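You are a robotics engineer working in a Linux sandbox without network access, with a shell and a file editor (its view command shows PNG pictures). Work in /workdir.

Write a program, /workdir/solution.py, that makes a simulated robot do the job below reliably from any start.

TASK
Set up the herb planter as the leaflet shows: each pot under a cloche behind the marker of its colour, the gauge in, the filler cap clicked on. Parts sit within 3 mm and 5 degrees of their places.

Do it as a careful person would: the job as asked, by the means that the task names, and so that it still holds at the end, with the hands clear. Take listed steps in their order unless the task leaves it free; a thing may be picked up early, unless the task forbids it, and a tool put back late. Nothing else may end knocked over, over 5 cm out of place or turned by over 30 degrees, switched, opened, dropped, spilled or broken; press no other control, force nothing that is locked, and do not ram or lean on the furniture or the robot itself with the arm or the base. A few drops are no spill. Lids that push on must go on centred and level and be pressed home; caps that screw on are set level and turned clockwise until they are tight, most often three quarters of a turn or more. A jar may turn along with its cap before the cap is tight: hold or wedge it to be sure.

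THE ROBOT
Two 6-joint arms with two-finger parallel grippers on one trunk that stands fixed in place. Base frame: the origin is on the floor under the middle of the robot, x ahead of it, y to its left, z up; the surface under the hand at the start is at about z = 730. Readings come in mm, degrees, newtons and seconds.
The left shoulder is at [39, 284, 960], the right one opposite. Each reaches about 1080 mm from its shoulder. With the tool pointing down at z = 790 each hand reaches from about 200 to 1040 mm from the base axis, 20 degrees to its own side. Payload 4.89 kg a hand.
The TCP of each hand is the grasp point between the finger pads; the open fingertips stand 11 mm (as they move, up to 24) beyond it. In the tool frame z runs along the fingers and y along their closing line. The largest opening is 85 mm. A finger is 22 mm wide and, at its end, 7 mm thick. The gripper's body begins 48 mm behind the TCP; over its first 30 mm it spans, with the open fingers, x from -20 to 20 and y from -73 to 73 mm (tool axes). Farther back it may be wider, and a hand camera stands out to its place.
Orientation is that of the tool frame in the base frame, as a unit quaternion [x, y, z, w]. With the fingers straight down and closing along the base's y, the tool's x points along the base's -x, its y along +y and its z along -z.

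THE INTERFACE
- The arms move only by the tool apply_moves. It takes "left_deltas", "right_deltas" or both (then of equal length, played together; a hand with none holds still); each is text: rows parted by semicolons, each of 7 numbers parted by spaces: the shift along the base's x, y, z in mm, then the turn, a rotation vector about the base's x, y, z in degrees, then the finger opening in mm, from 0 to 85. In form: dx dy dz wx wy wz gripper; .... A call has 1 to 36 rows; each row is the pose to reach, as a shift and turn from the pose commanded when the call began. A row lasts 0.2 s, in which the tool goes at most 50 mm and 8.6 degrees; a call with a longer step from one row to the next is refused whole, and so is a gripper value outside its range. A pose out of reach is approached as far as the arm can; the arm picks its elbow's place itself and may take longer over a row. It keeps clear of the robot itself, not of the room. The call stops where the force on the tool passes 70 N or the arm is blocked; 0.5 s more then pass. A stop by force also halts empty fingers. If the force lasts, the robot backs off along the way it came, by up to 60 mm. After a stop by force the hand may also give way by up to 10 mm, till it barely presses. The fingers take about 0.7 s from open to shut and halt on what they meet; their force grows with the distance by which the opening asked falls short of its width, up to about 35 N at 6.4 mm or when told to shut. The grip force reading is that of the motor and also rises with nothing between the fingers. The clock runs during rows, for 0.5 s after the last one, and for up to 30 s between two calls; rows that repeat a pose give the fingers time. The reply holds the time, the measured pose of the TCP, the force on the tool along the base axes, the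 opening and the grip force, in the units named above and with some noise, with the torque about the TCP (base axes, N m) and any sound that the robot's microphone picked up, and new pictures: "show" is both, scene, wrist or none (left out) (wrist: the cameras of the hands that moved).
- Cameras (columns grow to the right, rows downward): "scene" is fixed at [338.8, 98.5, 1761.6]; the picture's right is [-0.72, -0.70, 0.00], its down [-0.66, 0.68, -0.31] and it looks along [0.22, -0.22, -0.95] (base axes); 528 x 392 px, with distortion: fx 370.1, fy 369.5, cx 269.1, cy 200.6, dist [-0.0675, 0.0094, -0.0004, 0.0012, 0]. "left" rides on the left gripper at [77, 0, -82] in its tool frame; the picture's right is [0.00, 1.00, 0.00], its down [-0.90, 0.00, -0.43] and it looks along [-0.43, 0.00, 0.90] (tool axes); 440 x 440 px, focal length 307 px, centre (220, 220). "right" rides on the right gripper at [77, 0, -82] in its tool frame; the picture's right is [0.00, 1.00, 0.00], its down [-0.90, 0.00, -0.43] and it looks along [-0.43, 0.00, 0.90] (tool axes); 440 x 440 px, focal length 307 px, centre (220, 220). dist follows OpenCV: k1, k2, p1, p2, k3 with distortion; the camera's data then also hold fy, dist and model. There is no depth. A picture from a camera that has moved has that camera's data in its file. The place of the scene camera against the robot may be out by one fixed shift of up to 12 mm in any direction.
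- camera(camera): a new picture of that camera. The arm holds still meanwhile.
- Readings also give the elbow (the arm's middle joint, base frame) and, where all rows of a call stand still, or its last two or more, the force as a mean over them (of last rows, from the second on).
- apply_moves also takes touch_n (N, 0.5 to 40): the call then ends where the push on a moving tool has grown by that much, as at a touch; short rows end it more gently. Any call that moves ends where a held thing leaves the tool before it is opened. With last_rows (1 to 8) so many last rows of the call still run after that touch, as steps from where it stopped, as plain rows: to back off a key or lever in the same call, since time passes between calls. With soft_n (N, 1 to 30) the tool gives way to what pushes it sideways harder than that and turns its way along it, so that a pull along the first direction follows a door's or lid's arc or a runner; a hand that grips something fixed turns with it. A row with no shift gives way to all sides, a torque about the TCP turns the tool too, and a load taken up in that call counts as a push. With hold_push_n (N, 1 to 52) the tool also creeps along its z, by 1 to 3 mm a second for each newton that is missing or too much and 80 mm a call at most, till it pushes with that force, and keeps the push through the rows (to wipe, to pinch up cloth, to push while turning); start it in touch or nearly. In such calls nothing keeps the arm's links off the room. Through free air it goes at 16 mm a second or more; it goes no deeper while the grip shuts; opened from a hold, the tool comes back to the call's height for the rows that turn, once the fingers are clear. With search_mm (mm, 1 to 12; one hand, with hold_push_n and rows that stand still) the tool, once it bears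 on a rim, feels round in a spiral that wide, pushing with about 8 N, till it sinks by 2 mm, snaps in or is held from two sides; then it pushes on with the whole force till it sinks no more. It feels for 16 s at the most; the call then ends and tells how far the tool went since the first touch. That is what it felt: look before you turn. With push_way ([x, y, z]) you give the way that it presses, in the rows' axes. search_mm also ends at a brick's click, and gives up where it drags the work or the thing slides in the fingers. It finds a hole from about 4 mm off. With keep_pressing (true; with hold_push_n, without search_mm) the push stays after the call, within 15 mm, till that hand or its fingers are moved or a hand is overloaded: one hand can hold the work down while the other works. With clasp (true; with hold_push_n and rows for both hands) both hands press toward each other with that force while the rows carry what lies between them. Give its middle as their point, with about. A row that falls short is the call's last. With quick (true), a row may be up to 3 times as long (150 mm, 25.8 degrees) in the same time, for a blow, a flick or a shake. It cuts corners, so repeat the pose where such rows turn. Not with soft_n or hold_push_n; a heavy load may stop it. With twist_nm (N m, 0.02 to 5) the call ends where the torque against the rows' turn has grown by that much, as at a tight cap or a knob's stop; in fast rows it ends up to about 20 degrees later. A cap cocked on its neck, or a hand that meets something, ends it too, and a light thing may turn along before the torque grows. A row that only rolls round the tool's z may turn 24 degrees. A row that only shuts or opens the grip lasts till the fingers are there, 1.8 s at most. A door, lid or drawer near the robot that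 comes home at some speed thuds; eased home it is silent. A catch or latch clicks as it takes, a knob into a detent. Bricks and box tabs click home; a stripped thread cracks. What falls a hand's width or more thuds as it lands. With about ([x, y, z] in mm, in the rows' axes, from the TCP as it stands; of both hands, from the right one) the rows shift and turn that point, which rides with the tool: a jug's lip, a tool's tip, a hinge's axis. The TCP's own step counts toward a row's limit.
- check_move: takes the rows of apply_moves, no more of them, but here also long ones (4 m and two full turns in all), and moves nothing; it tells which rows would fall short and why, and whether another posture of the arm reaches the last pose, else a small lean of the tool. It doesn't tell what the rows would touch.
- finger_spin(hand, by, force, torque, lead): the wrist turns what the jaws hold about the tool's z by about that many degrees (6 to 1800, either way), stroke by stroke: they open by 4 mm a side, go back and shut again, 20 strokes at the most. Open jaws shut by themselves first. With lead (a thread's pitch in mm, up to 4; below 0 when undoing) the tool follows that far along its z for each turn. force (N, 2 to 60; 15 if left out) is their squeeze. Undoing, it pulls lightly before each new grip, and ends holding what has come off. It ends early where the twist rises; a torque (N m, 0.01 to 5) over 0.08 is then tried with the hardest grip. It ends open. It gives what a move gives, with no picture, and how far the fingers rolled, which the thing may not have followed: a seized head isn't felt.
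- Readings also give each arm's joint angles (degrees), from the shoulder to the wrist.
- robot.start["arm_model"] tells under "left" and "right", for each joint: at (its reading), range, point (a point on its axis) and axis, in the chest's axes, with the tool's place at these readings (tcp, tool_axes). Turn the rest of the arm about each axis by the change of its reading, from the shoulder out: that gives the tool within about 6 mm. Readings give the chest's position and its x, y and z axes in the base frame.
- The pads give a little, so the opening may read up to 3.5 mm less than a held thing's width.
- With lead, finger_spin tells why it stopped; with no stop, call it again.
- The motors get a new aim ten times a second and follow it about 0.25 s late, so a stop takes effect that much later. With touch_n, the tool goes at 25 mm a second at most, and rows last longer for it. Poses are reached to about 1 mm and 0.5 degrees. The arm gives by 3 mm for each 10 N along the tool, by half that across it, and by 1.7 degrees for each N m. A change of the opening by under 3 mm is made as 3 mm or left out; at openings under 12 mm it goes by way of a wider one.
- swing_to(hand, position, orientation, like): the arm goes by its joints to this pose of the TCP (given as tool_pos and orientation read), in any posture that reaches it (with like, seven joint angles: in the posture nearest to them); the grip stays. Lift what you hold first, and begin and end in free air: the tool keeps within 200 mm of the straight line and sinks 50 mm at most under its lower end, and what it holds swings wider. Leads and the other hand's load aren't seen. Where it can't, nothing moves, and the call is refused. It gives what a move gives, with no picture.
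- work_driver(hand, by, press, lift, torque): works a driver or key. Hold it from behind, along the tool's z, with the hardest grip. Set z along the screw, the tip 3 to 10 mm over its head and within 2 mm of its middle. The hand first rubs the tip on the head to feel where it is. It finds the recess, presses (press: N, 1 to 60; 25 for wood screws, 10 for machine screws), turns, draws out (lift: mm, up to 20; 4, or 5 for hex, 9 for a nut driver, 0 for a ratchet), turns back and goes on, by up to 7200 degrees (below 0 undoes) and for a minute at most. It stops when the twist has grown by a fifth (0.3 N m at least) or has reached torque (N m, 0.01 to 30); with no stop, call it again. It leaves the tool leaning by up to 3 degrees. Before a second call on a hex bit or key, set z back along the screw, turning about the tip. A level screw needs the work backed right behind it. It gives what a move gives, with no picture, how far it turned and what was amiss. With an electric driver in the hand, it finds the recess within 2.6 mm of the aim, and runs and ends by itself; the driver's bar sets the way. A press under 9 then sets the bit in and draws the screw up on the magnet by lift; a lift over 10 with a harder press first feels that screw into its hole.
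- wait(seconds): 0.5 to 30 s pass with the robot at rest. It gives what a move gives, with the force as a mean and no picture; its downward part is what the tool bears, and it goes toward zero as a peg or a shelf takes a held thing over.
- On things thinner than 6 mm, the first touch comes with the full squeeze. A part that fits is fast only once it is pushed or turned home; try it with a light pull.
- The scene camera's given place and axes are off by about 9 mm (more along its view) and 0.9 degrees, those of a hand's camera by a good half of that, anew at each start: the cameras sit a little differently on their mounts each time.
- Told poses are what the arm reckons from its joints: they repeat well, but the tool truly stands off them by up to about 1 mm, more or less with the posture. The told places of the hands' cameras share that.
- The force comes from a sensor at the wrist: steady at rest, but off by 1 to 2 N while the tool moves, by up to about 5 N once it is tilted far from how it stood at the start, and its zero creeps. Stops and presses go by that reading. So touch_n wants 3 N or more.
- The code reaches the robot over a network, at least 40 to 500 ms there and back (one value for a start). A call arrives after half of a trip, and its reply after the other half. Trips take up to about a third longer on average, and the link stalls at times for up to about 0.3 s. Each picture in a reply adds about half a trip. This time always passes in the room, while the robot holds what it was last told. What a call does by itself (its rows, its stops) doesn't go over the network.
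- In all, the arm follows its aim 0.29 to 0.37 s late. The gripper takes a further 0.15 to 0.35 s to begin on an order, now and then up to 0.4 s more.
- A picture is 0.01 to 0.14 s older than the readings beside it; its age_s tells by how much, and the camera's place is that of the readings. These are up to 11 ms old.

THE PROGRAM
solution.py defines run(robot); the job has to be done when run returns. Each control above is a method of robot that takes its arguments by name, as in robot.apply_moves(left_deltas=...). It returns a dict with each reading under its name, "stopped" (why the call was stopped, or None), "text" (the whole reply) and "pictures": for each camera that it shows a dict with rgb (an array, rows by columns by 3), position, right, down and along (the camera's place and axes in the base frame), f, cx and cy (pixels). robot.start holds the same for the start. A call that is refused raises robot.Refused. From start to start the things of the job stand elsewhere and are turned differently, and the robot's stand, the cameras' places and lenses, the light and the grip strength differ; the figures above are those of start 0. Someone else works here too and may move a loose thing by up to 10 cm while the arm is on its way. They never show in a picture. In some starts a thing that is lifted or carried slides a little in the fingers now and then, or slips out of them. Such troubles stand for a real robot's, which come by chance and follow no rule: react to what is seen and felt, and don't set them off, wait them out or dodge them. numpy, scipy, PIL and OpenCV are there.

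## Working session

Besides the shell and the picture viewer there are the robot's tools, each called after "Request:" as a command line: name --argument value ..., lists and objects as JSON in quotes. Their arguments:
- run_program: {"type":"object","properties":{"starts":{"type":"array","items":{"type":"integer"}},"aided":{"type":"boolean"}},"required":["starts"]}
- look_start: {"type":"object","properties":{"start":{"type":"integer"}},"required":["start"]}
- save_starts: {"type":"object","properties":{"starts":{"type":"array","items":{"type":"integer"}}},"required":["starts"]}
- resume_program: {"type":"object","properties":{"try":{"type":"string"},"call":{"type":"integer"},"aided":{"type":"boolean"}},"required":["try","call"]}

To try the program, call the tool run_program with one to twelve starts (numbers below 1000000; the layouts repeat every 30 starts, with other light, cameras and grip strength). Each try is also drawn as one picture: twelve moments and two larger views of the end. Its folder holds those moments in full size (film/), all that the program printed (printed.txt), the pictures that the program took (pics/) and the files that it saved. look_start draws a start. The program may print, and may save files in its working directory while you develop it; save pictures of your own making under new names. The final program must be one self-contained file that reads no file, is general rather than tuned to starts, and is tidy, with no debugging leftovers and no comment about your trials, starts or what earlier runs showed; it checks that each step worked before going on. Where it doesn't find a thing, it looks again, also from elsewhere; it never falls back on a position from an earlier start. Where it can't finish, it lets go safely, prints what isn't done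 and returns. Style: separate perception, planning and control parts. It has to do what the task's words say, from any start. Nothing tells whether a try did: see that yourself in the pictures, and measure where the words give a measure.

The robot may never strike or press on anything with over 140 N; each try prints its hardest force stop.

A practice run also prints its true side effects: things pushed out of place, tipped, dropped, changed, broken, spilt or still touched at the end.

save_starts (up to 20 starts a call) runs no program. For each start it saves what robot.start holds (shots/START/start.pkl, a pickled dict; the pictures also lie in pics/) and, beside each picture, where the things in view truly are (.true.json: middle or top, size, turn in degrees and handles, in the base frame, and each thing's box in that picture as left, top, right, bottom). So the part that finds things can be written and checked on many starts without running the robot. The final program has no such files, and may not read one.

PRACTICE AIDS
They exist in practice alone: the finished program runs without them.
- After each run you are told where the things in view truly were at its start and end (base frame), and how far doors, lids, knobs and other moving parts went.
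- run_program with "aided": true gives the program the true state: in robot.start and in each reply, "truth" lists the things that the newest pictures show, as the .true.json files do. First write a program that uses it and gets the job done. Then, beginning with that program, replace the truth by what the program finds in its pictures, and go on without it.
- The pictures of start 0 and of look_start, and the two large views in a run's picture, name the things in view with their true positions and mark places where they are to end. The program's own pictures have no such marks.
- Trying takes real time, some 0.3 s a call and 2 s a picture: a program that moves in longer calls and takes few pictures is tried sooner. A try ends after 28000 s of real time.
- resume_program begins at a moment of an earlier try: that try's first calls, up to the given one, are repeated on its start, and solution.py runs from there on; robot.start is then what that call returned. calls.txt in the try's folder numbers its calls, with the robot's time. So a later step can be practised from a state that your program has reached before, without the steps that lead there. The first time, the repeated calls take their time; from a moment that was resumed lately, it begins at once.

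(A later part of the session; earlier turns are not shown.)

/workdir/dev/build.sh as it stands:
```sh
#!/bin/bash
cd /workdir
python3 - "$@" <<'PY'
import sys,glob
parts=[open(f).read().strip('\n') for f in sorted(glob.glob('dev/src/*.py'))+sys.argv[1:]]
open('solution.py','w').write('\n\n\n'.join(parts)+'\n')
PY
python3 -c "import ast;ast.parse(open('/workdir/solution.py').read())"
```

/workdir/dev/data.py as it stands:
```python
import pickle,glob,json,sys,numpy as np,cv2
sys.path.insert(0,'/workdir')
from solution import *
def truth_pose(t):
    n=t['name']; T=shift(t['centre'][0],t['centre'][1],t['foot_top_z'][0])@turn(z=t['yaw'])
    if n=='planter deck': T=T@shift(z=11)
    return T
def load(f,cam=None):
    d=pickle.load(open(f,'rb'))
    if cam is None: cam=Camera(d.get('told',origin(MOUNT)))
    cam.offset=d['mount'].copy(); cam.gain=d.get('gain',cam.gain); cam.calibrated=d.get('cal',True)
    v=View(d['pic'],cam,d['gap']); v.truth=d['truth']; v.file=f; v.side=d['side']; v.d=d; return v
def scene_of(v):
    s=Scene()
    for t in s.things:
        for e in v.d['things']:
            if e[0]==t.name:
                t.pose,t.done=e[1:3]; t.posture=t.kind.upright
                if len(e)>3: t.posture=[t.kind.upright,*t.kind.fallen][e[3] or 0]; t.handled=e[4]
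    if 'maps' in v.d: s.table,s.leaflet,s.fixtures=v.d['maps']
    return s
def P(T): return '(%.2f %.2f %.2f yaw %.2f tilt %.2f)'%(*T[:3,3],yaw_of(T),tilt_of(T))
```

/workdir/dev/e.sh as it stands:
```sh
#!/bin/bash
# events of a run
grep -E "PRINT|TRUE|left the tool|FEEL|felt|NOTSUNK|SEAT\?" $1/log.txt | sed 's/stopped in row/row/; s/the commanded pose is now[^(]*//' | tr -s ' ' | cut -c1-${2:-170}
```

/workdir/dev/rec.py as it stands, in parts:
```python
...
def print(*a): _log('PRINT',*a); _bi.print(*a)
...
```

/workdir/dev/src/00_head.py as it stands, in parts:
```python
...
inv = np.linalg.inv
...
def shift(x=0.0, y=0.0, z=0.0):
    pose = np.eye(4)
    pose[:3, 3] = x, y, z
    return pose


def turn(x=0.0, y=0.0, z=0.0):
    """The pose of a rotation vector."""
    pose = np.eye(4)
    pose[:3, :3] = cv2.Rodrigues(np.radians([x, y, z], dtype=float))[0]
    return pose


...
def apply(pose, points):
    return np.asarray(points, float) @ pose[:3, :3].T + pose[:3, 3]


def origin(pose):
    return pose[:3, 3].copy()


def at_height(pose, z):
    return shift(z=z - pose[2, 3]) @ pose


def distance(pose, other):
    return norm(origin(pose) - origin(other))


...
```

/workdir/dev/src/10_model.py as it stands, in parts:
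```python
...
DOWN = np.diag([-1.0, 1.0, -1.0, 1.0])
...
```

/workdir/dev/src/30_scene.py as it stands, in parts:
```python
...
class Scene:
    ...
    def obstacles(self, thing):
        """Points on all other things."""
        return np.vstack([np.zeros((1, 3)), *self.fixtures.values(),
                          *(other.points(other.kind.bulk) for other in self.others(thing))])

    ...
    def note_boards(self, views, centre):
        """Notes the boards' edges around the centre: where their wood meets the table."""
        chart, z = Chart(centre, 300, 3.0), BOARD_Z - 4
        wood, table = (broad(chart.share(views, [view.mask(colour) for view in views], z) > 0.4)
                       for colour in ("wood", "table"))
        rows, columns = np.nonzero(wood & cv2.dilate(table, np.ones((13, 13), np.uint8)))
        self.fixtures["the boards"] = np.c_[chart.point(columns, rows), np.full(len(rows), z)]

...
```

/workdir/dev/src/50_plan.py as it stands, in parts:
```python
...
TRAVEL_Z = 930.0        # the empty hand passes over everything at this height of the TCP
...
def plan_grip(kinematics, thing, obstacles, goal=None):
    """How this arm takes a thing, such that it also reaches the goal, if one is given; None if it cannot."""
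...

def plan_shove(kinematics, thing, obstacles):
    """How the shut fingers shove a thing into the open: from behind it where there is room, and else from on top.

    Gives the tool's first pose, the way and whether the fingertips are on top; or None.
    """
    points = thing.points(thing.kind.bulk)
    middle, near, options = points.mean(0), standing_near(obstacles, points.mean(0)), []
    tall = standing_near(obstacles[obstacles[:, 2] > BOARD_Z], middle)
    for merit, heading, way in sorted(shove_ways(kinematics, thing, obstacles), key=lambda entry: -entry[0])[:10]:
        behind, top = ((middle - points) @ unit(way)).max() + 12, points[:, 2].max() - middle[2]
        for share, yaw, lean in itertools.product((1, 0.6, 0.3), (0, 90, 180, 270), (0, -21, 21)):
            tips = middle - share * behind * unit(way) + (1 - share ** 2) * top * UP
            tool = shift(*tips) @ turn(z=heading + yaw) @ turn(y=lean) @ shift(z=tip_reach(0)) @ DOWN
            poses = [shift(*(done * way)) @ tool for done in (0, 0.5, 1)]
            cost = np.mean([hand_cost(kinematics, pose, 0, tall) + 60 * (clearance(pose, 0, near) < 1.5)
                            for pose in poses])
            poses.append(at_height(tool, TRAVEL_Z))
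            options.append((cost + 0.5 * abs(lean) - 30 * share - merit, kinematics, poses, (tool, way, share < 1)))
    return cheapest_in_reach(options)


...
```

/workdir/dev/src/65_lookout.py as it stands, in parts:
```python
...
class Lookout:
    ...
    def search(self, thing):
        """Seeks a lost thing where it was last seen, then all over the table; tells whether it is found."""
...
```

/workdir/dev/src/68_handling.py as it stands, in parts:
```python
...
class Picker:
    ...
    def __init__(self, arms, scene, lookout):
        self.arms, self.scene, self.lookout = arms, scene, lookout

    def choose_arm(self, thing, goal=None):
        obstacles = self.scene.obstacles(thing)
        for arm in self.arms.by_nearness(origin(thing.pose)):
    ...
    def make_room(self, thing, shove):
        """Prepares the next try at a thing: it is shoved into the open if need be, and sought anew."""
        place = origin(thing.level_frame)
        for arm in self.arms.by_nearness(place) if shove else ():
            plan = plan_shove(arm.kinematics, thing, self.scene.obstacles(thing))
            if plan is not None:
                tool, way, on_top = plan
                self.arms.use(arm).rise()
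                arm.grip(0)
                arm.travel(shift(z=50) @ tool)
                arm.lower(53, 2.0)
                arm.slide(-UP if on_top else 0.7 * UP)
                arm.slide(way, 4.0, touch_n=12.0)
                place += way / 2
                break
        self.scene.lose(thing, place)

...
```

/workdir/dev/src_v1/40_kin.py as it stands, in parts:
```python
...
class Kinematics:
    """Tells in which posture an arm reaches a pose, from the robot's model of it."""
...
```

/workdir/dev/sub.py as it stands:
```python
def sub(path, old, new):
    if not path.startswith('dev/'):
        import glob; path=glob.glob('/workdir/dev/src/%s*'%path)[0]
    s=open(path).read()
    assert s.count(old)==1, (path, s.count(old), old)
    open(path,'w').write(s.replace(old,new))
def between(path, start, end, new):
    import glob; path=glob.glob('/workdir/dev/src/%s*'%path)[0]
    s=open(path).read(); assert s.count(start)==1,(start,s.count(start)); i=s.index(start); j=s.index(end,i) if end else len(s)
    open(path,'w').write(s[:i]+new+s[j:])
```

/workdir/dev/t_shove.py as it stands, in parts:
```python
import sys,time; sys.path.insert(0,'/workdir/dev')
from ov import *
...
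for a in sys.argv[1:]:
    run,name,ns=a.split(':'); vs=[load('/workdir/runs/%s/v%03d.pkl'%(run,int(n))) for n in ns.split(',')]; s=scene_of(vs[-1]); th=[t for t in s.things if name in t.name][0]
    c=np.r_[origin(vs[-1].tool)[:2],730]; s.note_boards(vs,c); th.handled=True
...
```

View /tmp/a.png

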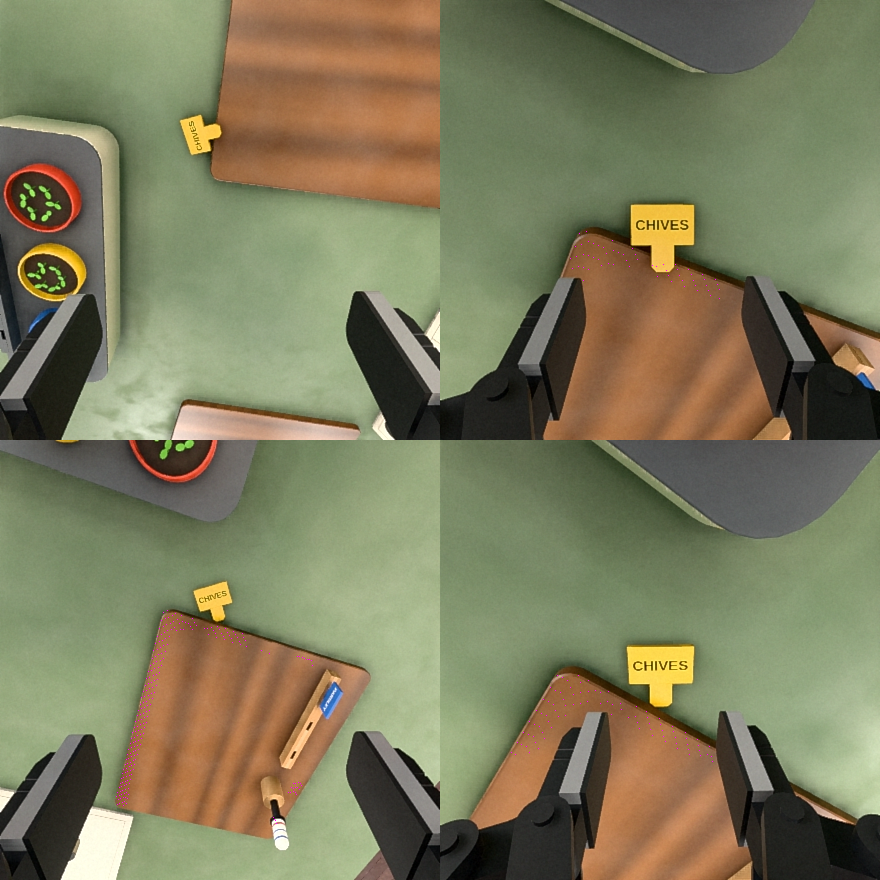

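```bash
cd /workdir && grep -n "def broad" -A6 dev/src/*.py; grep -n "class Chart" -A42 dev/src/20_view.py | sed -n 1,46p; cat > /tmp/t3.py <<'E'
import sys,re; sys.path.insert(0,'/workdir/dev')
from data import *
def edge_err(pts,b):
    T=shift(*b['centre'][:2])@turn(z=b['yaw']); L=apply(inv(T),pts)[:,:2]; h=np.array(b['size'][:2])/2
    out=[]
    for ax in (0,1):
        for sg in (-1,1):
            d=sg*L[:,ax]-h[ax]; m=(abs(d)<25)&(abs(L[:,1-ax])<h[1-ax]-15)
            bins=(L[m,1-ax]//10); 
            if m.sum()>60: out.append(np.percentile([d[m][bins==k].max() for k in set(bins)],[10,50,90]).round().tolist())
    return out
cases=[]
for f in sorted(glob.glob('runs/02[2358]_*/log.txt')):
    m=re.search(r'SEAT\? [^\[]*\[(\d+), (\d+)\]',open(f).read())
    if m: cases.append((f[:-8],int(m.group(1)),int(m.group(2))))
cases.append(('runs/028_start64',126,127))
for run,a,b in cases[-14:]:
    vs=[load('%s/v%03d.pkl'%(run,n)) for n in (a,b)]; s=scene_of(vs[1]); s.note_boards(vs,origin(vs[0].tool))
    bs={t['name']:t for v in vs for t in v.truth if 'board' in t['name']}
    print(run[5:],[edge_err(s.fixtures['the boards'],t) for t in bs.values()])
E
python3 /tmp/t3.py
```

```text
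dev/src/20_view.py:162:def broad(mask):
dev/src/20_view.py-163-    """A mask without its specks and thin lines."""
dev/src/20_view.py-164-    return cv2.morphologyEx(mask.astype(np.uint8), cv2.MORPH_OPEN, np.ones((7, 7), np.uint8))
dev/src/20_view.py-165-
dev/src/20_view.py-166-
dev/src/20_view.py-167-def depth_within(outline, point):
dev/src/20_view.py-168-    """How far a point lies inside an outline, seen from above; below 0 outside it."""
132:class Chart:
133-    """A square grid on a level plane, onto which pictures are mapped as if seen from straight above."""
134-
135-    def __init__(self, centre, reach, cell):
136-        self.cell = cell
137-        self.corner = np.array(centre[:2], float) - reach
138-        self.size = 2 * int(reach / cell) + 1
139-
140-    def cells(self, points):
141-        return (points[..., :2] - self.corner) / self.cell
142-
143-    def point(self, column, row):
144-        return self.corner + self.cell * np.stack([column, row], axis=-1)
145-
146-    def draw(self, view, image, z):
147-        plane = np.array([[self.cell, 0, self.corner[0]], [0, self.cell, self.corner[1]], [0, 0, z], [0, 0, 1]])
148-        return cv2.warpPerspective(image.astype(np.float32), view.projection() @ plane, (self.size, self.size),
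149-                                   flags=cv2.INTER_LINEAR | cv2.WARP_INVERSE_MAP)
150-
151-    def share(self, views, masks, z):
152-        """For each cell, the share of the views of it in which it lies on their mask."""
153-        seen = sum(self.draw(view, view.unhidden, z) for view in views)
154-        return sum(self.draw(view, mask, z) for view, mask in zip(views, masks)) / np.maximum(seen, 0.5)
155-
156-    def largest_patch(self, cells):
157-        """The convex outline of the largest broad patch of these cells, or None."""
158-        contours = cv2.findContours(broad(cells), cv2.RETR_EXTERNAL, cv2.CHAIN_APPROX_SIMPLE)[0]
159-        return self.point(*cv2.convexHull(max(contours, key=cv2.contourArea))[:, 0].T) if contours else None
160-
161-
162-def broad(mask):
163-    """A mask without its specks and thin lines."""
164-    return cv2.morphologyEx(mask.astype(np.uint8), cv2.MORPH_OPEN, np.ones((7, 7), np.uint8))
165-
166-
167-def depth_within(outline, point):
168-    """How far a point lies inside an outline, seen from above; below 0 outside it."""
169-    return cv2.pointPolygonTest(outline[:, :2].astype(np.float32), (float(point[0]), float(point[1])), True)
170-
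171-
172-def section_kernel(section, yaw, cell):
173-    """A filter that gives 1 where a section is filled and its surroundings are empty."""
174-    fine = 4
023_start48 [[[-3.0, -3.0, -3.0], [-4.0, -4.0, -4.0], [1.0, 1.0, 1.0]], [[-3.0, -3.0, -3.0], [-2.0, -2.0, 1.0]]]
023_start53 [[[-11.0, -4.0, 1.0], [-15.0, -3.0, -2.0], [-2.0, -0.0, 1.0]]]
023_start54 [[[-11.0, -2.0, -2.0], [-1.0, -1.0, -1.0], [-4.0, -4.0, -4.0]], []]
023_start56 []
023_start57 [[[-5.0, -1.0, -0.0], [-3.0, -1.0, 0.0], [-3.0, -1.0, -0.0]]]
023_start58 [[[-0.0, 1.0, 2.0], [-5.0, -4.0, -3.0], [-6.0, -5.0, -3.0]]]
025_start50 [[[-1.0, -1.0, -1.0], [-2.0, -2.0, -2.0], [-2.0, -2.0, -2.0], [-1.0, -1.0, -1.0]], []]
025_start52 [[[-15.0, -3.0, 0.0], [-0.0, -0.0, -0.0], [-3.0, -3.0, -3.0]]]
025_start55 [[[-7.0, -5.0, -2.0], [-13.0, -2.0, -2.0]], []]
025_start57 [[[-8.0, -2.0, 1.0], [-4.0, -4.0, -2.0], [-3.0, -1.0, -1.0]]]
028_start64 [[[-7.0, -2.0, 1.0]], [[-2.0, 1.0, 2.0], [-1.0, -0.0, 1.0]]]
028_start65 [[[-3.0, -2.0, -1.0], [-3.0, -2.0, -1.0]], []]
028_start66 [[[-5.0, -2.0, -2.0], [-1.0, -1.0, 2.0], [0.0, 0.0, 0.0], [-3.0, -3.0, -3.0]]]
028_start64 [[[-11.0, -1.0, -1.0], [-2.0, -2.0, -2.0], [-4.0, -4.0, -4.0]]]
```

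```bash
cd /workdir && python3 - <<'E'
import sys; sys.path.insert(0,'dev')
from sub import *
sub('30','''        rows, columns = np.nonzero(wood & cv2.dilate(table, np.ones((13, 13), np.uint8)))
''','''        rows, columns = np.nonzero(cv2.dilate(wood, np.ones((3, 3))) & cv2.dilate(table, np.ones((11, 11))))
''')
sub('50','''def plan_shove(kinematics, thing, obstacles):
    """How the shut fingers shove a thing into the open: from behind it where there is room, and else from on top.

    Gives the tool's first pose, the way and whether the fingertips are on top; or None.
    """''','''def plan_shove(kinematics, thing, obstacles, tried):
    """How the shut fingers shove a thing into the open: from behind it where there is room, and else from on top.

    It keeps away from the first poses that were tried before. Gives the
    tool's first pose, the way and whether the fingertips are on top; or None.
    """''')
sub('50','''            poses.append(at_height(tool, TRAVEL_Z))
            options.append((cost + 0.5 * abs(lean) - 30 * share - merit, kinematics, poses, (tool, way, share < 1)))
''','''            cost += 0.5 * abs(lean) - 30 * share + 80 * sum(distance(tool, pose) < 12 for pose in tried)
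            options.append((cost - merit, kinematics, [*poses, at_height(tool, TRAVEL_Z)], (tool, way, share < 1)))
''')
sub('68','''        self.arms, self.scene, self.lookout = arms, scene, lookout

    def choose_arm''','''        self.arms, self.scene, self.lookout = arms, scene, lookout
        self.shoves = []

    def choose_arm''')
sub('68','''self.scene.obstacles(thing))
            if plan is not None:
                tool, way, on_top = plan
''','''self.scene.obstacles(thing), self.shoves)
            if plan is not None:
                tool, way, on_top = plan
                self.shoves.append(tool)
''')
E
dev/build.sh && python3 /tmp/t3.py | tail -5 && cat > /tmp/t4.py <<'E'
import sys; sys.path.insert(0,'/workdir/dev')
from data import *
vs=[load('runs/028_start64/v%03d.pkl'%n) for n in (126,127)]; s=scene_of(load('runs/028_start64/v128.pkl')); s.note_boards(vs,origin(vs[0].tool))
th=s.markers[1]; print(th.name,P(th.pose))
st=pickle.load(open(glob.glob('shots/*/start.pkl')[0],'rb')); k=Kinematics(st,'left')
print(plan_grip(k,th,s.obstacles(th)))
tried=[]
for _ in range(5):
    tool,way,top=plan_shove(k,th,s.obstacles(th),tried); tried.append(tool); print(P(tool@DOWN),way.round(),top)
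E
python3 /tmp/t4.py; dev/e.sh runs/028_start65 150 | head -5; grep -n "finger met" -B7 runs/028_start65/log.txt | cut -c1-190
```

```text
025_start57 [[[-5.0, 1.0, 4.0], [-1.0, -1.0, 1.0], [-0.0, 2.0, 2.0]]]
028_start64 [[[-4.0, 1.0, 4.0]], [[0.0, 4.0, 5.0], [2.0, 3.0, 4.0]]]
028_start65 [[[0.0, 1.0, 2.0], [0.0, 2.0, 2.0]], []]
028_start66 [[[-2.0, 1.0, 1.0], [2.0, 2.0, 5.0], [3.0, 3.0, 3.0], [-9.0, -0.0, -0.0]]]
028_start64 [[[-10.0, 2.0, 2.0], [1.0, 1.0, 1.0], [-1.0, -1.0, -1.0]]]
the yellow marker (642.65 88.05 731.50 yaw -55.63 tilt 90.00)
None
(632.64 95.35 755.48 yaw -120.00 tilt 0.00) [-18. -30.   0.] False
(645.98 56.46 755.48 yaw -30.00 tilt 0.00) [-30.  17.   0.] False
(628.01 56.58 756.44 yaw -60.00 tilt 0.00) [-35.  61.   0.] True
(630.44 78.49 756.44 yaw -150.00 tilt 0.00) [-30. -18.   0.] True
(647.74 71.96 755.48 yaw -0.00 tilt 0.00) [-35.   0.   0.] False
[47 88s] TRUE planter trough [420.0, -23.0, 759.0] yaw 90.0 tilt 0
[72 134s] PRINT the deck: a finger met something on the way down
[75 140s] TRUE planter deck [721.0, 119.0, 753.0] yaw 0.0 tilt 0
[106 189s] FEEL from (378.7 -22.4 828.2 yaw -90.5 tilt 0.5)
[107 207s] felt [-3.8 1.1 -2.8] [-0.38 -0.12 6.28] time: 206.7 left_tool_pos: [374.9, -21.3, 825.4] left_orientation: [0.72, 0.693, 0.013, -0.009] lef
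92-[66 124s] look v021 left (695.1 61.3 930.1 yaw -0.1 tilt 0.4) gap 85.1
93-[66 124s]    fit the deck p0 [21] (695.0 103.2 750.3 yaw -0.3 tilt 0.1) 1.00/243/0.1 err [ 0.   0.2 -0.2] yaw -0.3
94-[66 124s]    fit the filler cap p0 [21] (794.8 231.6 740.0 yaw 0.0 tilt 0.0) 1.00/83/0.2 err [-0.2 -0.4  0.5]
95-[68 127s] look v022 left (695.0 61.1 831.9 yaw -0.6 tilt 0.3) gap 36.4
96-[68 127s]    fit the deck p0 [22] (694.8 102.8 750.3 yaw -0.3 tilt 0.2) 1.00/179/0.1 err [-0.2 -0.2 -0.2] yaw -0.3
97-[68 127s]    fit the deck p0 [21, 22] (694.9 103.0 750.3 yaw -0.3 tilt 0.1) 0.99/414/0.1 err [-0.1 -0.1 -0.2] yaw -0.3
98-[72 134s]    STOP stopped in row 13 (left hand): the force on the tool changed by as much as was asked; the commanded pose now lies on the row's lin  (694.2 60.6 789.3 yaw -0.6 tilt 0.4) 
99:[72 134s] PRINT the deck: a finger met something on the way down
```

```bash
cd /workdir; cat dev/src/20_view.py dev/src/40_kin.py
```

```text
# =============================================================================
# Perception: pictures
# =============================================================================

TABLE_RGB = np.array([130.0, 158.0, 122.0])

# Ranges of hue, saturation and brightness in a picture that is balanced on the table's green.
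COLOUR_RANGES = {"red": [((-15, 19), (0.48, 1), (0.2, 9))],
                 "yellow": [((38, 66), (0.5, 1), (0.35, 9))],
                 "blue": [((198, 240), (0.42, 1), (0.2, 9))],
                 "teal": [((160, 194), (0.33, 1), (0.3, 9))],
                 "green": [((113, 148), (0.33, 1), (0.15, 9))],
                 "white": [((-60, 300), (0, 0.18), (0.66, 9))],
                 "beige": [((30, 80), (0, 0.36), (0.5, 9)), ((-60, 300), (0, 0.08), (0.7, 9))],
                 "grey": [((140, 260), (0, 0.28), (0.15, 0.7)), ((-60, 300), (0, 0.07), (0.15, 0.62))],
                 "wood": [((20, 36), (0.4, 0.8), (0.25, 0.9))],
                 "table": [((85, 135), (0.13, 0.36), (0.25, 9))]}

# The same for faces that are turned up into the glare of the light.
GLARE_RANGES = {"red": [((-15, 15), (0.27, 1), (0.7, 9))],
                "yellow": [((34, 58), (0.24, 1), (0.7, 9))],
                "blue": [((198, 240), (0.25, 1), (0.7, 9))]}

# Weights of red, green and blue under which a thing of this colour is brighter than its background.
COLOUR_CUES = {"red": (1.0, -2.0, 0.6), "yellow": (0.0, 1.0, -0.8), "blue": (-1.0, 0.0, 1.0),
               "teal": (-1.0, 0.0, 1.0), "green": (-0.7, 1.0, -0.6), "white": (0.5, 0.0, 0.5),
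               "dark": (-0.33, -0.33, -0.33)}


class Camera:
    """What is known of a hand camera. Its views share it, so they all gain from a better calibration."""

    def __init__(self, position):
        self.mount = shift(*(position - origin(MOUNT))) @ MOUNT     # as told, in the tool frame
        self.offset = np.zeros(6)                                   # what that is off by
        self.gain = np.ones(3)
        self.calibrated = False

    def balance(self, views):
        """Takes out the camera's colour cast, so that the table gets its usual green."""
        pixels = np.vstack([view.raw[::3, ::3].reshape(-1, 3) for view in views]).astype(float)
        green = pixels[(pixels[:, 1] > 1.04 * pixels[:, [0, 2]].max(1)) & (pixels[:, 1] > 60)]
        if len(green) > 0.05 * len(pixels):
            self.gain = TABLE_RGB / np.median(green, axis=0)


class View:
    """A picture of a hand camera, with its geometry."""

    def __init__(self, picture, camera, gap):
        self.raw = np.asarray(picture["rgb"])[..., :3]
        self.camera, self.gap = camera, gap
        self.load = None    # the solids of what the hand holds, and their pose
        axes = np.array([picture["right"], picture["down"], picture["along"]], float).T
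        self.told = shift(*picture["position"])
        self.told[:3, :3] = Rotation.from_matrix(axes).as_matrix()
        self.tool = self.told @ inv(camera.mount)
        focal, column, row = picture["f"], picture["cx"] - 0.5, picture["cy"] - 0.5
        self.lens = np.array([[focal, 0, column], [0, focal, row], [0, 0, 1]])

    @property
    def eye(self):
        return apply(self.told, self.camera.offset[:3])

    def projection(self, offset=None):
        return self.lens @ inv(self.told @ nudge(self.camera.offset if offset is None else offset))[:3]

    def project(self, points, offset=None):
        projection = self.projection(offset)
        scaled = points @ projection[:, :3].T + projection[:, 3]
        return scaled[..., :2] / np.maximum(scaled[..., 2:], 1.0)

    def on_plane(self, pixel, z):
        """The point at height z that shows at this pixel."""
        ray = np.linalg.solve(self.projection()[:, :3], np.r_[pixel, 1.0])
        return self.eye + ray * (z - self.eye[2]) / ray[2]

    def inside(self, pixels, margin=3.0):
        size = np.array(self.raw.shape[1::-1])
        return ((pixels > margin) & (pixels < size - 1 - margin)).all(-1)

    def behind_fingers(self, points, margin=0.6):
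        to_tool = inv(self.tool)
        eye = apply(to_tool, self.eye)
        rays = apply(to_tool, points) - eye
        rays = np.where(abs(rays) < 1e-9, 1e-9, rays)[:, None]
        boxes = finger_boxes(self.gap)
        low, high = (boxes[:, 0] - margin - eye) / rays, (boxes[:, 1] + margin - eye) / rays
        enter, leave = np.minimum(low, high).max(2), np.maximum(low, high).min(2)
        return ((enter < leave) & (enter < 1) & (leave > 0)).any(1)

    def shows(self, points):
        return self.inside(self.project(points)) & ~self.behind_fingers(points)

    def silhouette(self, solids, margin):
        """The pixels that convex solids cover, each given by its corners in the base frame."""
        mask = np.zeros(self.raw.shape[:2], np.uint8)
        for corners in solids:
            pixels = np.clip(self.project(corners), -5000, 5000).round().astype(np.int32)
            cv2.fillConvexPoly(mask, cv2.convexHull(pixels), 1)
        return cv2.dilate(mask, np.ones((2 * margin + 1,) * 2, np.uint8)) > 0

    @cached_property
    def unhidden(self):
        boxes = [np.array(list(itertools.product(*corners.T))) for corners in finger_boxes(self.gap)]
        return ~self.silhouette([apply(self.tool, corners) for corners in boxes], 3)

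    @property
    def rgb(self):
        gain = self.camera.gain
        return np.minimum(self.raw * gain, 255 * gain.min()).astype(np.float32)

    @property
    def hsv(self):
        """Hue (-60 to 300), saturation and brightness, as three images."""
        hue, saturation, brightness = cv2.split(cv2.cvtColor(self.rgb / 255, cv2.COLOR_RGB2HSV))
        return np.where(hue > 300, hue - 360, hue), saturation, brightness

    def mask(self, colour, glare=False):
        """The pixels of this colour."""
        hsv = self.hsv
        return self.unhidden & np.any(
            [np.all([(low <= image) & (image <= high) for image, (low, high) in zip(hsv, ranges)], axis=0)
             for ranges in COLOUR_RANGES[colour] + (GLARE_RANGES.get(colour, []) if glare else [])], axis=0)

    def cue(self, name):
        """An image in which things of this colour are bright; "rgb" is the picture itself."""
        picture = self.raw.astype(np.float32)
        return picture if name == "rgb" else picture @ (self.camera.gain * COLOUR_CUES[name]).astype(np.float32)


class Chart:
    """A square grid on a level plane, onto which pictures are mapped as if seen from straight above."""

    def __init__(self, centre, reach, cell):
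        self.cell = cell
        self.corner = np.array(centre[:2], float) - reach
        self.size = 2 * int(reach / cell) + 1

    def cells(self, points):
        return (points[..., :2] - self.corner) / self.cell

    def point(self, column, row):
        return self.corner + self.cell * np.stack([column, row], axis=-1)

    def draw(self, view, image, z):
        plane = np.array([[self.cell, 0, self.corner[0]], [0, self.cell, self.corner[1]], [0, 0, z], [0, 0, 1]])
        return cv2.warpPerspective(image.astype(np.float32), view.projection() @ plane, (self.size, self.size),
                                   flags=cv2.INTER_LINEAR | cv2.WARP_INVERSE_MAP)

    def share(self, views, masks, z):
        """For each cell, the share of the views of it in which it lies on their mask."""
        seen = sum(self.draw(view, view.unhidden, z) for view in views)
        return sum(self.draw(view, mask, z) for view, mask in zip(views, masks)) / np.maximum(seen, 0.5)

    def largest_patch(self, cells):
        """The convex outline of the largest broad patch of these cells, or None."""
        contours = cv2.findContours(broad(cells), cv2.RETR_EXTERNAL, cv2.CHAIN_APPROX_SIMPLE)[0]
        return self.point(*cv2.convexHull(max(contours, key=cv2.contourArea))[:, 0].T) if contours else None


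def broad(mask):
    """A mask without its specks and thin lines."""
    return cv2.morphologyEx(mask.astype(np.uint8), cv2.MORPH_OPEN, np.ones((7, 7), np.uint8))


def depth_within(outline, point):
    """How far a point lies inside an outline, seen from above; below 0 outside it."""
    return cv2.pointPolygonTest(outline[:, :2].astype(np.float32), (float(point[0]), float(point[1])), True)


def section_kernel(section, yaw, cell):
    """A filter that gives 1 where a section is filled and its surroundings are empty."""
    fine = 4
    half = int((norm(section[0][:, :2], axis=1).max() + 16) / cell)
    side = (2 * half + 1) * fine
    core = np.zeros((side, side), np.uint8)
    outlines = [apply(turn(z=yaw), outline)[:, :2] * fine / cell + (side - 1) / 2 for outline in section]
    cv2.fillPoly(core, [outline.round().astype(np.int32) for outline in outlines], 1)
    away = cv2.distanceTransform(1 - core, cv2.DIST_L2, 3) * cell / fine
    halo = (away > 4) & (away < 14)
    kernel = core / core.sum() - halo / halo.sum()
    return kernel.reshape(2 * half + 1, fine, 2 * half + 1, fine).sum((1, 3)).astype(np.float32)


def seek(thing, views, masks, centre, reach, ground):
    """Yields likely level frames of a thing on these masks near the centre, each with a score, the best first."""
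    posture, large = thing.posture, thing.kind.large
    chart = Chart(centre, reach + 160 * large, 4.0 if large else 2.0)
    filled = chart.share(views, masks, ground + posture.rest + posture.section[0][0, 2])
    score, yaws = np.zeros_like(filled), np.zeros_like(filled)
    for yaw in np.arange(0, posture.symmetry or 1, 4.0 if large else 10.0) - posture.symmetry / 2:
        kernel = section_kernel(posture.section, yaw, chart.cell)
        response = cv2.filter2D(filled, -1, kernel, borderType=cv2.BORDER_CONSTANT)
        yaws[response > score] = yaw
        score = np.maximum(score, response)
    while score.max() > 0.2:
        row, column = np.unravel_index(score.argmax(), score.shape)
        yield shift(*chart.point(column, row), ground + posture.rest) @ turn(z=yaws[row, column]), score.max()
        cv2.circle(score, (int(column), int(row)), int(30 / chart.cell), 0, -1)


def leaflet_panel(view):
    """The pixels of the leaflet's view from above: a dark panel on white paper that holds the teal cap."""
    _, saturation, brightness = view.hsv
    paper = (brightness > 0.62) & (saturation < 0.25)
    ink = broad(~paper) & view.unhidden
    teal = view.mask("teal")
    for contour in sorted(cv2.findContours(ink, cv2.RETR_LIST, cv2.CHAIN_APPROX_NONE)[0], key=cv2.contourArea)[::-1]:
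        panel = cv2.fillConvexPoly(np.zeros_like(ink), cv2.convexHull(contour), 1)
        border = cv2.dilate(panel, np.ones((7, 7), np.uint8)) > cv2.dilate(panel, np.ones((3, 3), np.uint8))
        if (panel.sum() > 600 and view.inside(contour[:, 0]).all() and (teal & (panel > 0)).sum() > 5
                and (paper & view.unhidden)[border].mean() > 0.75 and np.median(brightness[panel > 0]) < 0.45):
            return panel > 0
    return None


def read_leaflet(view):
    """The colours of the herbs from the deck's far end to its filler end, if the view shows them."""
    panel = leaflet_panel(view)
    if panel is None:
        return None
    pixels = np.argwhere(panel)
    length = np.linalg.svd(pixels - pixels.mean(0), full_matrices=False)[2][0]
    along = (pixels @ length - (pixels @ length).min()) / np.ptp(pixels @ length)
    if np.median(along[view.mask("teal")[panel]]) < 0.5:
        along = 1 - along
    deck_x = (2 * along - 1) * HALF_LENGTH
    hue, saturation, brightness = (image[panel] for image in view.hsv)
    chroma = np.maximum(saturation * brightness - 0.08, 0)
    amounts = {}
    for colour in HERB_COLOURS:
        low, high = COLOUR_RANGES[colour][0][0]
        weight = chroma * ((low - 5 < hue) & (hue < high - 5))
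        amounts[colour] = np.array([weight[abs(deck_x - x) < 30].sum() for x in HOLE_X])
    if any(amount.max() < max(0.3, 0.65 * amount.sum()) for amount in amounts.values()):
        return None
    order = sorted(HERB_COLOURS, key=lambda colour: amounts[colour].argmax())
    return order if [amounts[colour].argmax() for colour in order] == [0, 1, 2] else None
# =============================================================================
# Planning
# =============================================================================

class Kinematics:
    """Tells in which posture an arm reaches a pose, from the robot's model of it."""
    MARGIN = np.array([8.0, 8.0, 12.0, 8.0, 8.0, 6.0])

    def __init__(self, start, side):
        model = start["arm_model"][side]
        chest = shift(*start["chest position"])
        chest[:3, :3] = np.array(start["chest axes"]).T
        self.used = [i for i, axis in enumerate(model["axis"]) if any(axis)]
        self.axes = unit(np.array(model["axis"])[self.used] @ chest[:3, :3].T)
        self.points = apply(chest, np.array(model["point"])[self.used])
        self.home = np.array(model["at"])[self.used]
        limits = np.array(model["range"])[self.used]
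        self.low, self.high = limits[:, 0] + self.MARGIN, limits[:, 1] - self.MARGIN
        tool = shift(*model["tcp"])
        tool[:3, :3] = np.array(model["tool_axes"]).T
        self.tool = chest @ tool
        self.base = self.points[0]

    def _forward(self, angles):
        pose, axes, points = np.eye(4), [], []
        for axis, point, angle in zip(self.axes, self.points, angles - self.home):
            axes.append(pose[:3, :3] @ axis)
            points.append(apply(pose, point))
            joint = turn(*(axis * angle))
            joint[:3, 3] = point - joint[:3, :3] @ point
            pose = pose @ joint
        return pose @ self.tool, np.array(axes), np.array(points)

    def solve(self, target):
        """The joint angles for this pose of the TCP, or None where it is out of easy reach."""
        angles = self.home.copy()
        for _ in range(25):
            pose, axes, points = self._forward(angles)
            error = np.r_[target[:3, 3] - pose[:3, 3], 200 * np.cross(pose[:3, 2], target[:3, 2])]
            if norm(error) < 0.5:
                roll = rotvec(target @ inv(pose)) @ axes[5]
                angles[5] = wrap(angles[5] + roll)
                return angles if self.low[5] <= angles[5] <= self.high[5] else None
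            spin = axes[:5] - np.outer(axes[:5] @ pose[:3, 2], pose[:3, 2])
            slopes = np.c_[np.cross(axes[:5], pose[:3, 3] - points[:5]), 200 * spin].T
            change = np.degrees(np.linalg.solve(slopes.T @ slopes + 25 * np.eye(5), slopes.T @ error))
            change /= max(1.0, abs(change).max() / 25)
            moved = np.clip(angles[:5] + change, self.low[:5], self.high[:5])
            if abs(moved - angles[:5]).max() < 0.002:
                break
            angles[:5] = moved
        return None

    def heading(self, point):
        """The direction in which the arm points to reach this point."""
        return np.degrees(np.arctan2(point[1] - self.base[1], point[0] - self.base[0]))
```

```bash
cd /workdir && cat dev/src/25_fit.py; python3 -m pyflakes solution.py 2>&1 | head; python3 - <<'E'
import ast,re
src=open('/workdir/solution.py').read(); t=ast.parse(src)
names=set()
for n in ast.walk(t):
    if isinstance(n,(ast.FunctionDef,ast.ClassDef)): names.add(n.name)
    if isinstance(n,ast.Name) and isinstance(n.ctx,ast.Store): names.add(n.id)
    if isinstance(n,ast.Attribute) and isinstance(n.ctx,ast.Store): names.add(n.attr)
    if isinstance(n,ast.arg): names.add(n.arg)
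    if isinstance(n,(ast.Import,ast.ImportFrom)): names|={a.asname or a.name for a in n.names}
print('used once:',[n for n in names if len(re.findall(r'\b'+n+r'\b',src))<2])
print('long:',[i+1 for i,l in enumerate(src.split('\n')) if len(l)>120])
print([l.strip() for l in src.split('\n') if re.search(r'truth|trial|open\(|pickle|debug|TODO|start \d',l)][:20])
E
```

```text
# =============================================================================
# Perception: fitting shapes to the edges in pictures
# =============================================================================

@dataclass
class Edges:
    """Points on the edges of a shape, with the edges' directions and outward sides."""
    points: np.ndarray
    along: np.ndarray
    outward: np.ndarray
    cue: str = "rgb"

    def where(self, keep):
        return Edges(self.points[keep], self.along[keep], self.outward[keep], self.cue)

    def moved(self, pose):
        return Edges(apply(pose, self.points), self.along @ pose[:3, :3].T, self.outward @ pose[:3, :3].T, self.cue)

    def facing(self, eye):
        """How squarely the wall under each point faces the eye."""
        return (unit(eye - self.points) * self.outward).sum(1)

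    def unhidden(self, eye, solids, pose=np.eye(4), beyond=1.0):
        """The points that solids at this pose leave in sight; with `beyond`, those that have none behind either."""
        eye, probes = apply(inv(pose), eye), apply(inv(pose), self.points + 1.4 * self.outward)
        probes = eye + beyond * (probes - eye)
        keep = np.ones(len(probes), bool)
        for solid in solids:
            keep &= ~solid.hides(eye, probes, 0.5)
        return self.where(keep)


def level_edges(polygon, spacing, cue="rgb"):
    """The edges of a level polygon whose corners run anticlockwise."""
    points, along = resample(polygon, spacing)
    return Edges(points, along, np.cross(along, UP), cue)


def line_edges(start, end, count, outward, cue="rgb"):
    start, end = np.array(start, float), np.array(end, float)
    points = start + (np.arange(count)[:, None] + 0.5) / count * (end - start)
    return Edges(points, np.tile(unit(end - start), (count, 1)), np.tile(np.array(outward, float), (count, 1)), cue)


def outline_edges(solid, eye, cue, spacing=1.5):
    """The outline of a solid as it shows from the eye."""
    sight = unit(solid.corners.mean(0) - eye)
    rays = solid.corners - eye
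    flat = 1000 * rays @ np.linalg.svd(sight[None])[2][1:].T / (rays @ sight)[:, None]
    hull = solid.corners[cv2.convexHull(flat.astype(np.float32), returnPoints=False).ravel()]
    points, along = resample(hull, spacing)
    outward = unit(np.cross(along, points - eye))
    outward *= np.sign(((points - hull.mean(0)) * outward).sum(1))[:, None]
    return Edges(points, along, outward, cue)


def part_edges(thing, eye):
    """The edges of a small part that show from the eye."""
    kind = thing.kind
    sunk = thing.done or (kind.holder and not thing.fallen)
    pieces = kind.pieces[:1] if sunk else kind.pieces
    result = [outline_edges(solid, eye, thing.colour).unhidden(eye, pieces, beyond=2.0).unhidden(eye, kind.black)
              for solid in pieces]
    if thing.fallen:
        result += [outline_edges(solid, eye, cue).unhidden(eye, kind.solids, beyond=2.0)
                   for solids, cue in ((kind.black, "dark"), (kind.clear, "rgb")) for solid in solids]
        return result + [level_edges(outline, 1.5, cue).unhidden(eye, kind.solids) for outline, cue in kind.mouth]
    for outline, cue in kind.marks:
        edges = level_edges(outline, 1.5, cue)
        result.append(edges.where(edges.facing(eye) > 0.1))
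    return result


def trough_edges(eye):
    rim = level_edges(planter_outline(TROUGH_HEIGHT), 4.0, "white")
    return [rim.where(rim.facing(eye) < 0.0)]


def deck_edges(eye, seated):
    outline = level_edges(planter_outline(0), 6.0)
    x, y = outline.points[:, 0], outline.points[:, 1]
    behind_rail = (y < -50) & (x > RAIL_X[0] - 25) & (x < RAIL_X[1] + 25) & (eye[1] > RAIL_Y + 0.25 * eye[2])
    rail = level_edges(rail_outline(RAIL_TOP), 8.0)
    result = [outline.where((outline.facing(eye) < 0.05) & ~behind_rail), rail.where(rail.facing(eye) > 0.15),
              level_edges(ring(7.65, NECK_TOP, NECK), 2.5, "dark"),
              level_edges(ring(5.2, SOCKET_TOP, SOCKET), 2.0, "dark")]
    if seated:
        seam = level_edges(planter_outline(-DECK_PLATE), 6.0, "dark")
        result.append(seam.where(seam.facing(eye) > 0.15))
    for hole_x in HOLE_X:
        hole = level_edges(ring(HOLE_RADIUS, 0.0, (hole_x, HOLE_Y)), 4.0)
        result.append(hole.where(hole.facing(eye) > -0.05))
        for side in (-1, 1):
            slot_x, slot_y = hole_x + 6.2 * side, RAIL_Y + 1.7 * side
            result += [line_edges((hole_x - 4.5, slot_y, RAIL_TOP), (hole_x + 4.5, slot_y, RAIL_TOP),
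                                  5, (0, side, 0), "dark"),
                       line_edges((slot_x, RAIL_Y - 0.8, RAIL_TOP), (slot_x, RAIL_Y + 0.8, RAIL_TOP),
                                  3, (side, 0, 0), "dark")]
    return result


def finger_edges(gap):
    """The edges of the pads of the open fingers, in the tool frame."""
    tip = tip_reach(gap)
    result = []
    for side in (-1, 1):
        y = side * gap / 2
        result += [line_edges((-10.7, y, tip - 33), (-10.7, y, tip - 9), 16, (-1, 0, 0), "dark"),
                   line_edges((-5, y, tip), (5, y, tip), 10, (0, 0, 1), "dark"),
                   line_edges((11.2, y + side * 1.4, tip - 34), (11.2, y + side * 1.4, tip - 9), 10,
                              (0, side, 0), "dark"),
                   line_edges((11.2, y + side * 1.5, tip - 3.3), (11.2, y + side * 5.5, tip - 3.3), 6, (0, 0, 1))]
    return result


def edge_pixels(view, edges, pose):
    """Where edges show in a view, with their directions and their outward normals there."""
    pixels, ahead, outside = (view.project(apply(pose, edges.points + 0.1 * way))
                              for way in (0, edges.along, edges.outward))
    along = unit(ahead - pixels)
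    normals = along[:, ::-1] * [-1, 1]
    return pixels, along, normals * np.where((normals * (outside - pixels)).sum(1) < 0, -1, 1)[:, None]


def sample(image, pixels):
    pixels = pixels.astype(np.float32)
    return cv2.remap(image, pixels[..., 0], pixels[..., 1], cv2.INTER_CUBIC, borderMode=cv2.BORDER_REPLICATE)


class Matches:
    """Where a picture shows the edges of a shape, each point sought within `reach` pixels across its edge."""
    STEP = 0.25

    def __init__(self, view, groups, pose, reach):
        self.view, self.sought = view, 0
        found = [(np.zeros((0, 3)), np.zeros((0, 2)), np.zeros((0, 2)))]
        for cue in sorted({edges.cue for edges in groups}):
            points, along, outward = (np.vstack([getattr(edges, name) for edges in groups if edges.cue == cue])
                                      for name in ("points", "along", "outward"))
            if len(points):
                self.sought += len(points)
                found.append(self._seek(Edges(points, along, outward, cue), pose, reach))
        self.points, self.pixels, self.normals = (np.vstack(column) for column in zip(*found))

    def _seek(self, edges, pose, reach):
        pixels, along, normals = edge_pixels(self.view, edges, pose)
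        offsets = np.arange(-reach - 1.5, reach + 1.51, self.STEP)
        image = self.view.cue(edges.cue)
        profile = np.mean([sample(image, (pixels + aside * along)[:, None] + offsets[:, None] * normals[:, None])
                           for aside in (-0.8, 0.0, 0.8)], axis=0)
        slope = gaussian_filter1d(profile, 2.4, axis=1, order=1, mode="nearest") / self.STEP
        slope = norm(slope, axis=2) / 1.5 if edges.cue == "rgb" else -slope
        middle = slope[:, 1:-1]
        peaks = (middle >= slope[:, :-2]) & (middle > slope[:, 2:]) & (abs(offsets[1:-1]) <= reach)
        best = np.where(peaks, middle * np.exp(-0.5 * (offsets[1:-1] / reach) ** 2), 0).argmax(1)
        rows = np.arange(len(best))
        before, peak, after = (slope[rows, best + k] for k in range(3))
        place = offsets[best + 1] + self.STEP * 0.5 * (before - after) / np.minimum(before - 2 * peak + after, -1e-6)
        good = peaks[rows, best] & (peak > 4.0)
        return edges.points[good], (pixels + place[:, None] * normals)[good], normals[good]

    def errors(self, pose, offset=None):
        return ((self.view.project(apply(pose, self.points), offset) - self.pixels) * self.normals).sum(1)


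def shown_edges(view, shape, pose):
    """`shape` gives the edges that show from a view's eye, both in the shape's frame."""
    groups = [edges.where(view.shows(apply(pose, edges.points))) for edges in shape(apply(inv(pose), view.eye))]
    if view.load is not None:
        solids, held = view.load
        groups = [edges.unhidden(apply(inv(pose), view.eye), solids, inv(pose) @ held) for edges in groups]
    return [edges for edges in groups if len(edges.points)]


def match_shape(view, shape, pose, reach):
    return Matches(view, shown_edges(view, shape, pose), pose, reach)


@dataclass
class Fit:
    pose: np.ndarray
    sought: int     # how many edge points are in view
    count: int      # how many of them were found where the pose puts them
    spread: float   # how far the shape could shift on the level without the pictures telling

    @property
    def share(self):
        return self.count / max(1, self.sought)

    @property
    def hidden(self):
        return self.sought < 25

    @property
    def glimpsed(self):
        return self.share > 0.35 and self.count >= 15

    @property
    def shows(self):
        return self.share > 0.55 and self.count >= 15

    @property
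    def good(self):
        return self.shows and self.spread < 2.0


def fit_shape(shape, views, guess, leeway, reach=8.0, pivot=np.eye(4)):
    """The pose near `guess` at which a shape's edges lie on those in the pictures.

    `leeway` tells how far the shape is expected to shift along the pivot's axes and to turn about them.
    """
    change, leeway = np.zeros(6), np.array(leeway, float)

    def pose(six):
        return guess @ pivot @ nudge(six) @ inv(pivot)

    def errors(six):
        return np.concatenate([match.errors(pose(six)) for match in matches])

    for span in [span for span in (14, 8, 5, 3, 2, 1.5) if span <= reach]:
        matches = [match_shape(view, shape, pose(change), span) for view in views]
        for _ in range(4):
            error = errors(change)
            slopes = np.array([(errors(change + 0.01 * axis) - error) / 0.01 for axis in np.eye(6)]).T
            weight = 1 / (1 + (error / (0.3 * span)) ** 2)
            certainty = slopes.T @ (weight[:, None] * slopes) + np.diag(leeway ** -2)
            change = change - np.linalg.solve(certainty, slopes.T @ (weight * error) + change / leeway ** 2)
    count = int((abs(errors(change)) < 1.0).sum())
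    spread = np.linalg.eigvalsh(certainty[:2, :2])[0] ** -0.5
    return Fit(pose(change), sum(match.sought for match in matches), count, spread)


def best_fit(shape, views, guesses, *options):
    """Of the fits that begin at these guesses, the one that finds the most edges."""
    return max((fit_shape(shape, views, guess, *options) for guess in guesses), key=lambda fit: fit.count)


def seek_slide(shape, view, pose, way):
    """The pose to which a shape has slid this way: where its crosswise edges show the most contrast."""
    slides = np.arange(-3.0, 20.0, 0.5)
    score = np.zeros(len(slides))
    for edges in shown_edges(view, shape, pose):
        normals = edge_pixels(view, edges, pose)[2]
        track = view.project(apply(pose, edges.points + slides[:, None, None] * way))
        crosswise = (unit(track[-1] - track[0]) * normals).sum(1) ** 2
        inside, outside = (sample(view.cue(edges.cue), track + side * normals) for side in (-1.5, 1.5))
        contrast = norm(inside - outside, axis=2) if edges.cue == "rgb" else np.maximum(inside - outside, 0)
        score += np.sqrt(contrast) @ crosswise
    return pose @ shift(*(way * slides[(score * (1 - 0.01 * abs(slides))).argmax()]))


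def seek_fingers(view):
    """A first calibration of a hand camera, from where the open fingers show."""
    light = cv2.GaussianBlur(np.log(view.raw.mean(2) + 20), (0, 0), 1.5)
    groups = [edges for edges in finger_edges(view.gap) if edges.cue == "dark"]
    points = np.vstack([edges.points for edges in groups])
    outward = np.vstack([edges.outward for edges in groups])
    steps = np.arange(-14.0, 14.1, 1.0)
    trials = np.array(list(itertools.product(steps, steps, steps[::2])))
    moved = trials @ view.told[:3, :3].T

    def brightness(side):
        return sample(light, view.project(apply(view.tool, points + side * outward) - moved[:, None], np.zeros(6)))

    contrast = np.minimum(brightness(1.0) - brightness(-1.0), 0.5).sum(1)
    view.camera.offset = np.r_[trials[contrast.argmax()], 0, 0, 0]
    calibrate([view], reaches=(5, 3, 2, 1.5))


def calibrate(views, shape=None, pose=np.eye(4), reaches=(5, 3, 2, 1.5)):
    """Refines a camera's offset from views of its open fingers and, if given, of a shape at rest.

    Returns the share of the shape's edges that then fit.
    """
    camera = views[0].camera
    leeway = np.array([10, 10, 10, 0.5, 0.5, 0.5, 10, 10, 3, 0.3, 0.3, 3])
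    finger_weight = (0.6 if shape else 1.0) / np.sqrt(len(views))

    def errors(values):
        return np.concatenate([finger_weight * match.errors(match.view.tool, values[:6]) for match in fingers]
                              + [match.errors(pose @ nudge(values[6:]), values[:6]) for match in others]
                              + [0.3 * values / leeway])

    for reach in reaches:
        fingers = [Matches(view, finger_edges(view.gap), view.tool, reach) for view in views]
        others = [match_shape(view, shape, pose, reach) for view in views if shape]
        values = least_squares(errors, np.r_[camera.offset, np.zeros(6)], loss="cauchy", f_scale=0.25 * reach).x
        camera.offset, pose = values[:6], pose @ nudge(values[6:])
    return sum((abs(match.errors(pose)) < 1.0).sum() for match in others) / max(1, sum(m.sought for m in others))
python3.13: No module named pyflakes
used once: ['tilt_of', '__iter__']
long: []
['trials = np.array(list(itertools.product(steps, steps, steps[::2])))', 'moved = trials @ view.told[:3, :3].T', 'view.camera.offset = np.r_[trials[contrast.argmax()], 0, 0, 0]', 'trial = replace(thing, posture=posture)', 'masks = [view.mask(thing.colour, trial.fallen) & ~view.silhouette(lookalikes, 3) for view in views]', 'for ground in self.ground_levels(trial)[:None if thing.handled else 1]:', 'found = [(replace(trial, pose=frame @ posture.frame), score)', 'for frame, score in itertools.islice(seek(trial, views, masks, centre, reach, ground), 40)]', 'def matched(trial):', 'matches = [match_shape(view, self.shape(trial), trial.pose, 3) for view in views]', 'return sum((abs(match.errors(trial.pose)) < 2.0).sum() for match in matches)', 'trials = [replace(thing, pose=thing.level_frame @ turn(z=spin) @ thing.posture.frame)', 'best = max(trials, key=matched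)', 'return [best, trials[trials.index(best) - len(trials) // 2]]', 'for trial in self.headings(guess, nearest) if guess.posture.lying else [guess]:', 'fit = self.fit(trial, group, 14 if thing.kind.large else 5)', 'if fit.good or (askew and trial.fallen and fit.share > 0.25 and fit.count > 40):', 'trials = (shift(*(way * inward)) @ pose for way in range(0, 300, 15))', 'return next((trial for trial in trials if kinematics.solve(trial) is not None), pose)']
```

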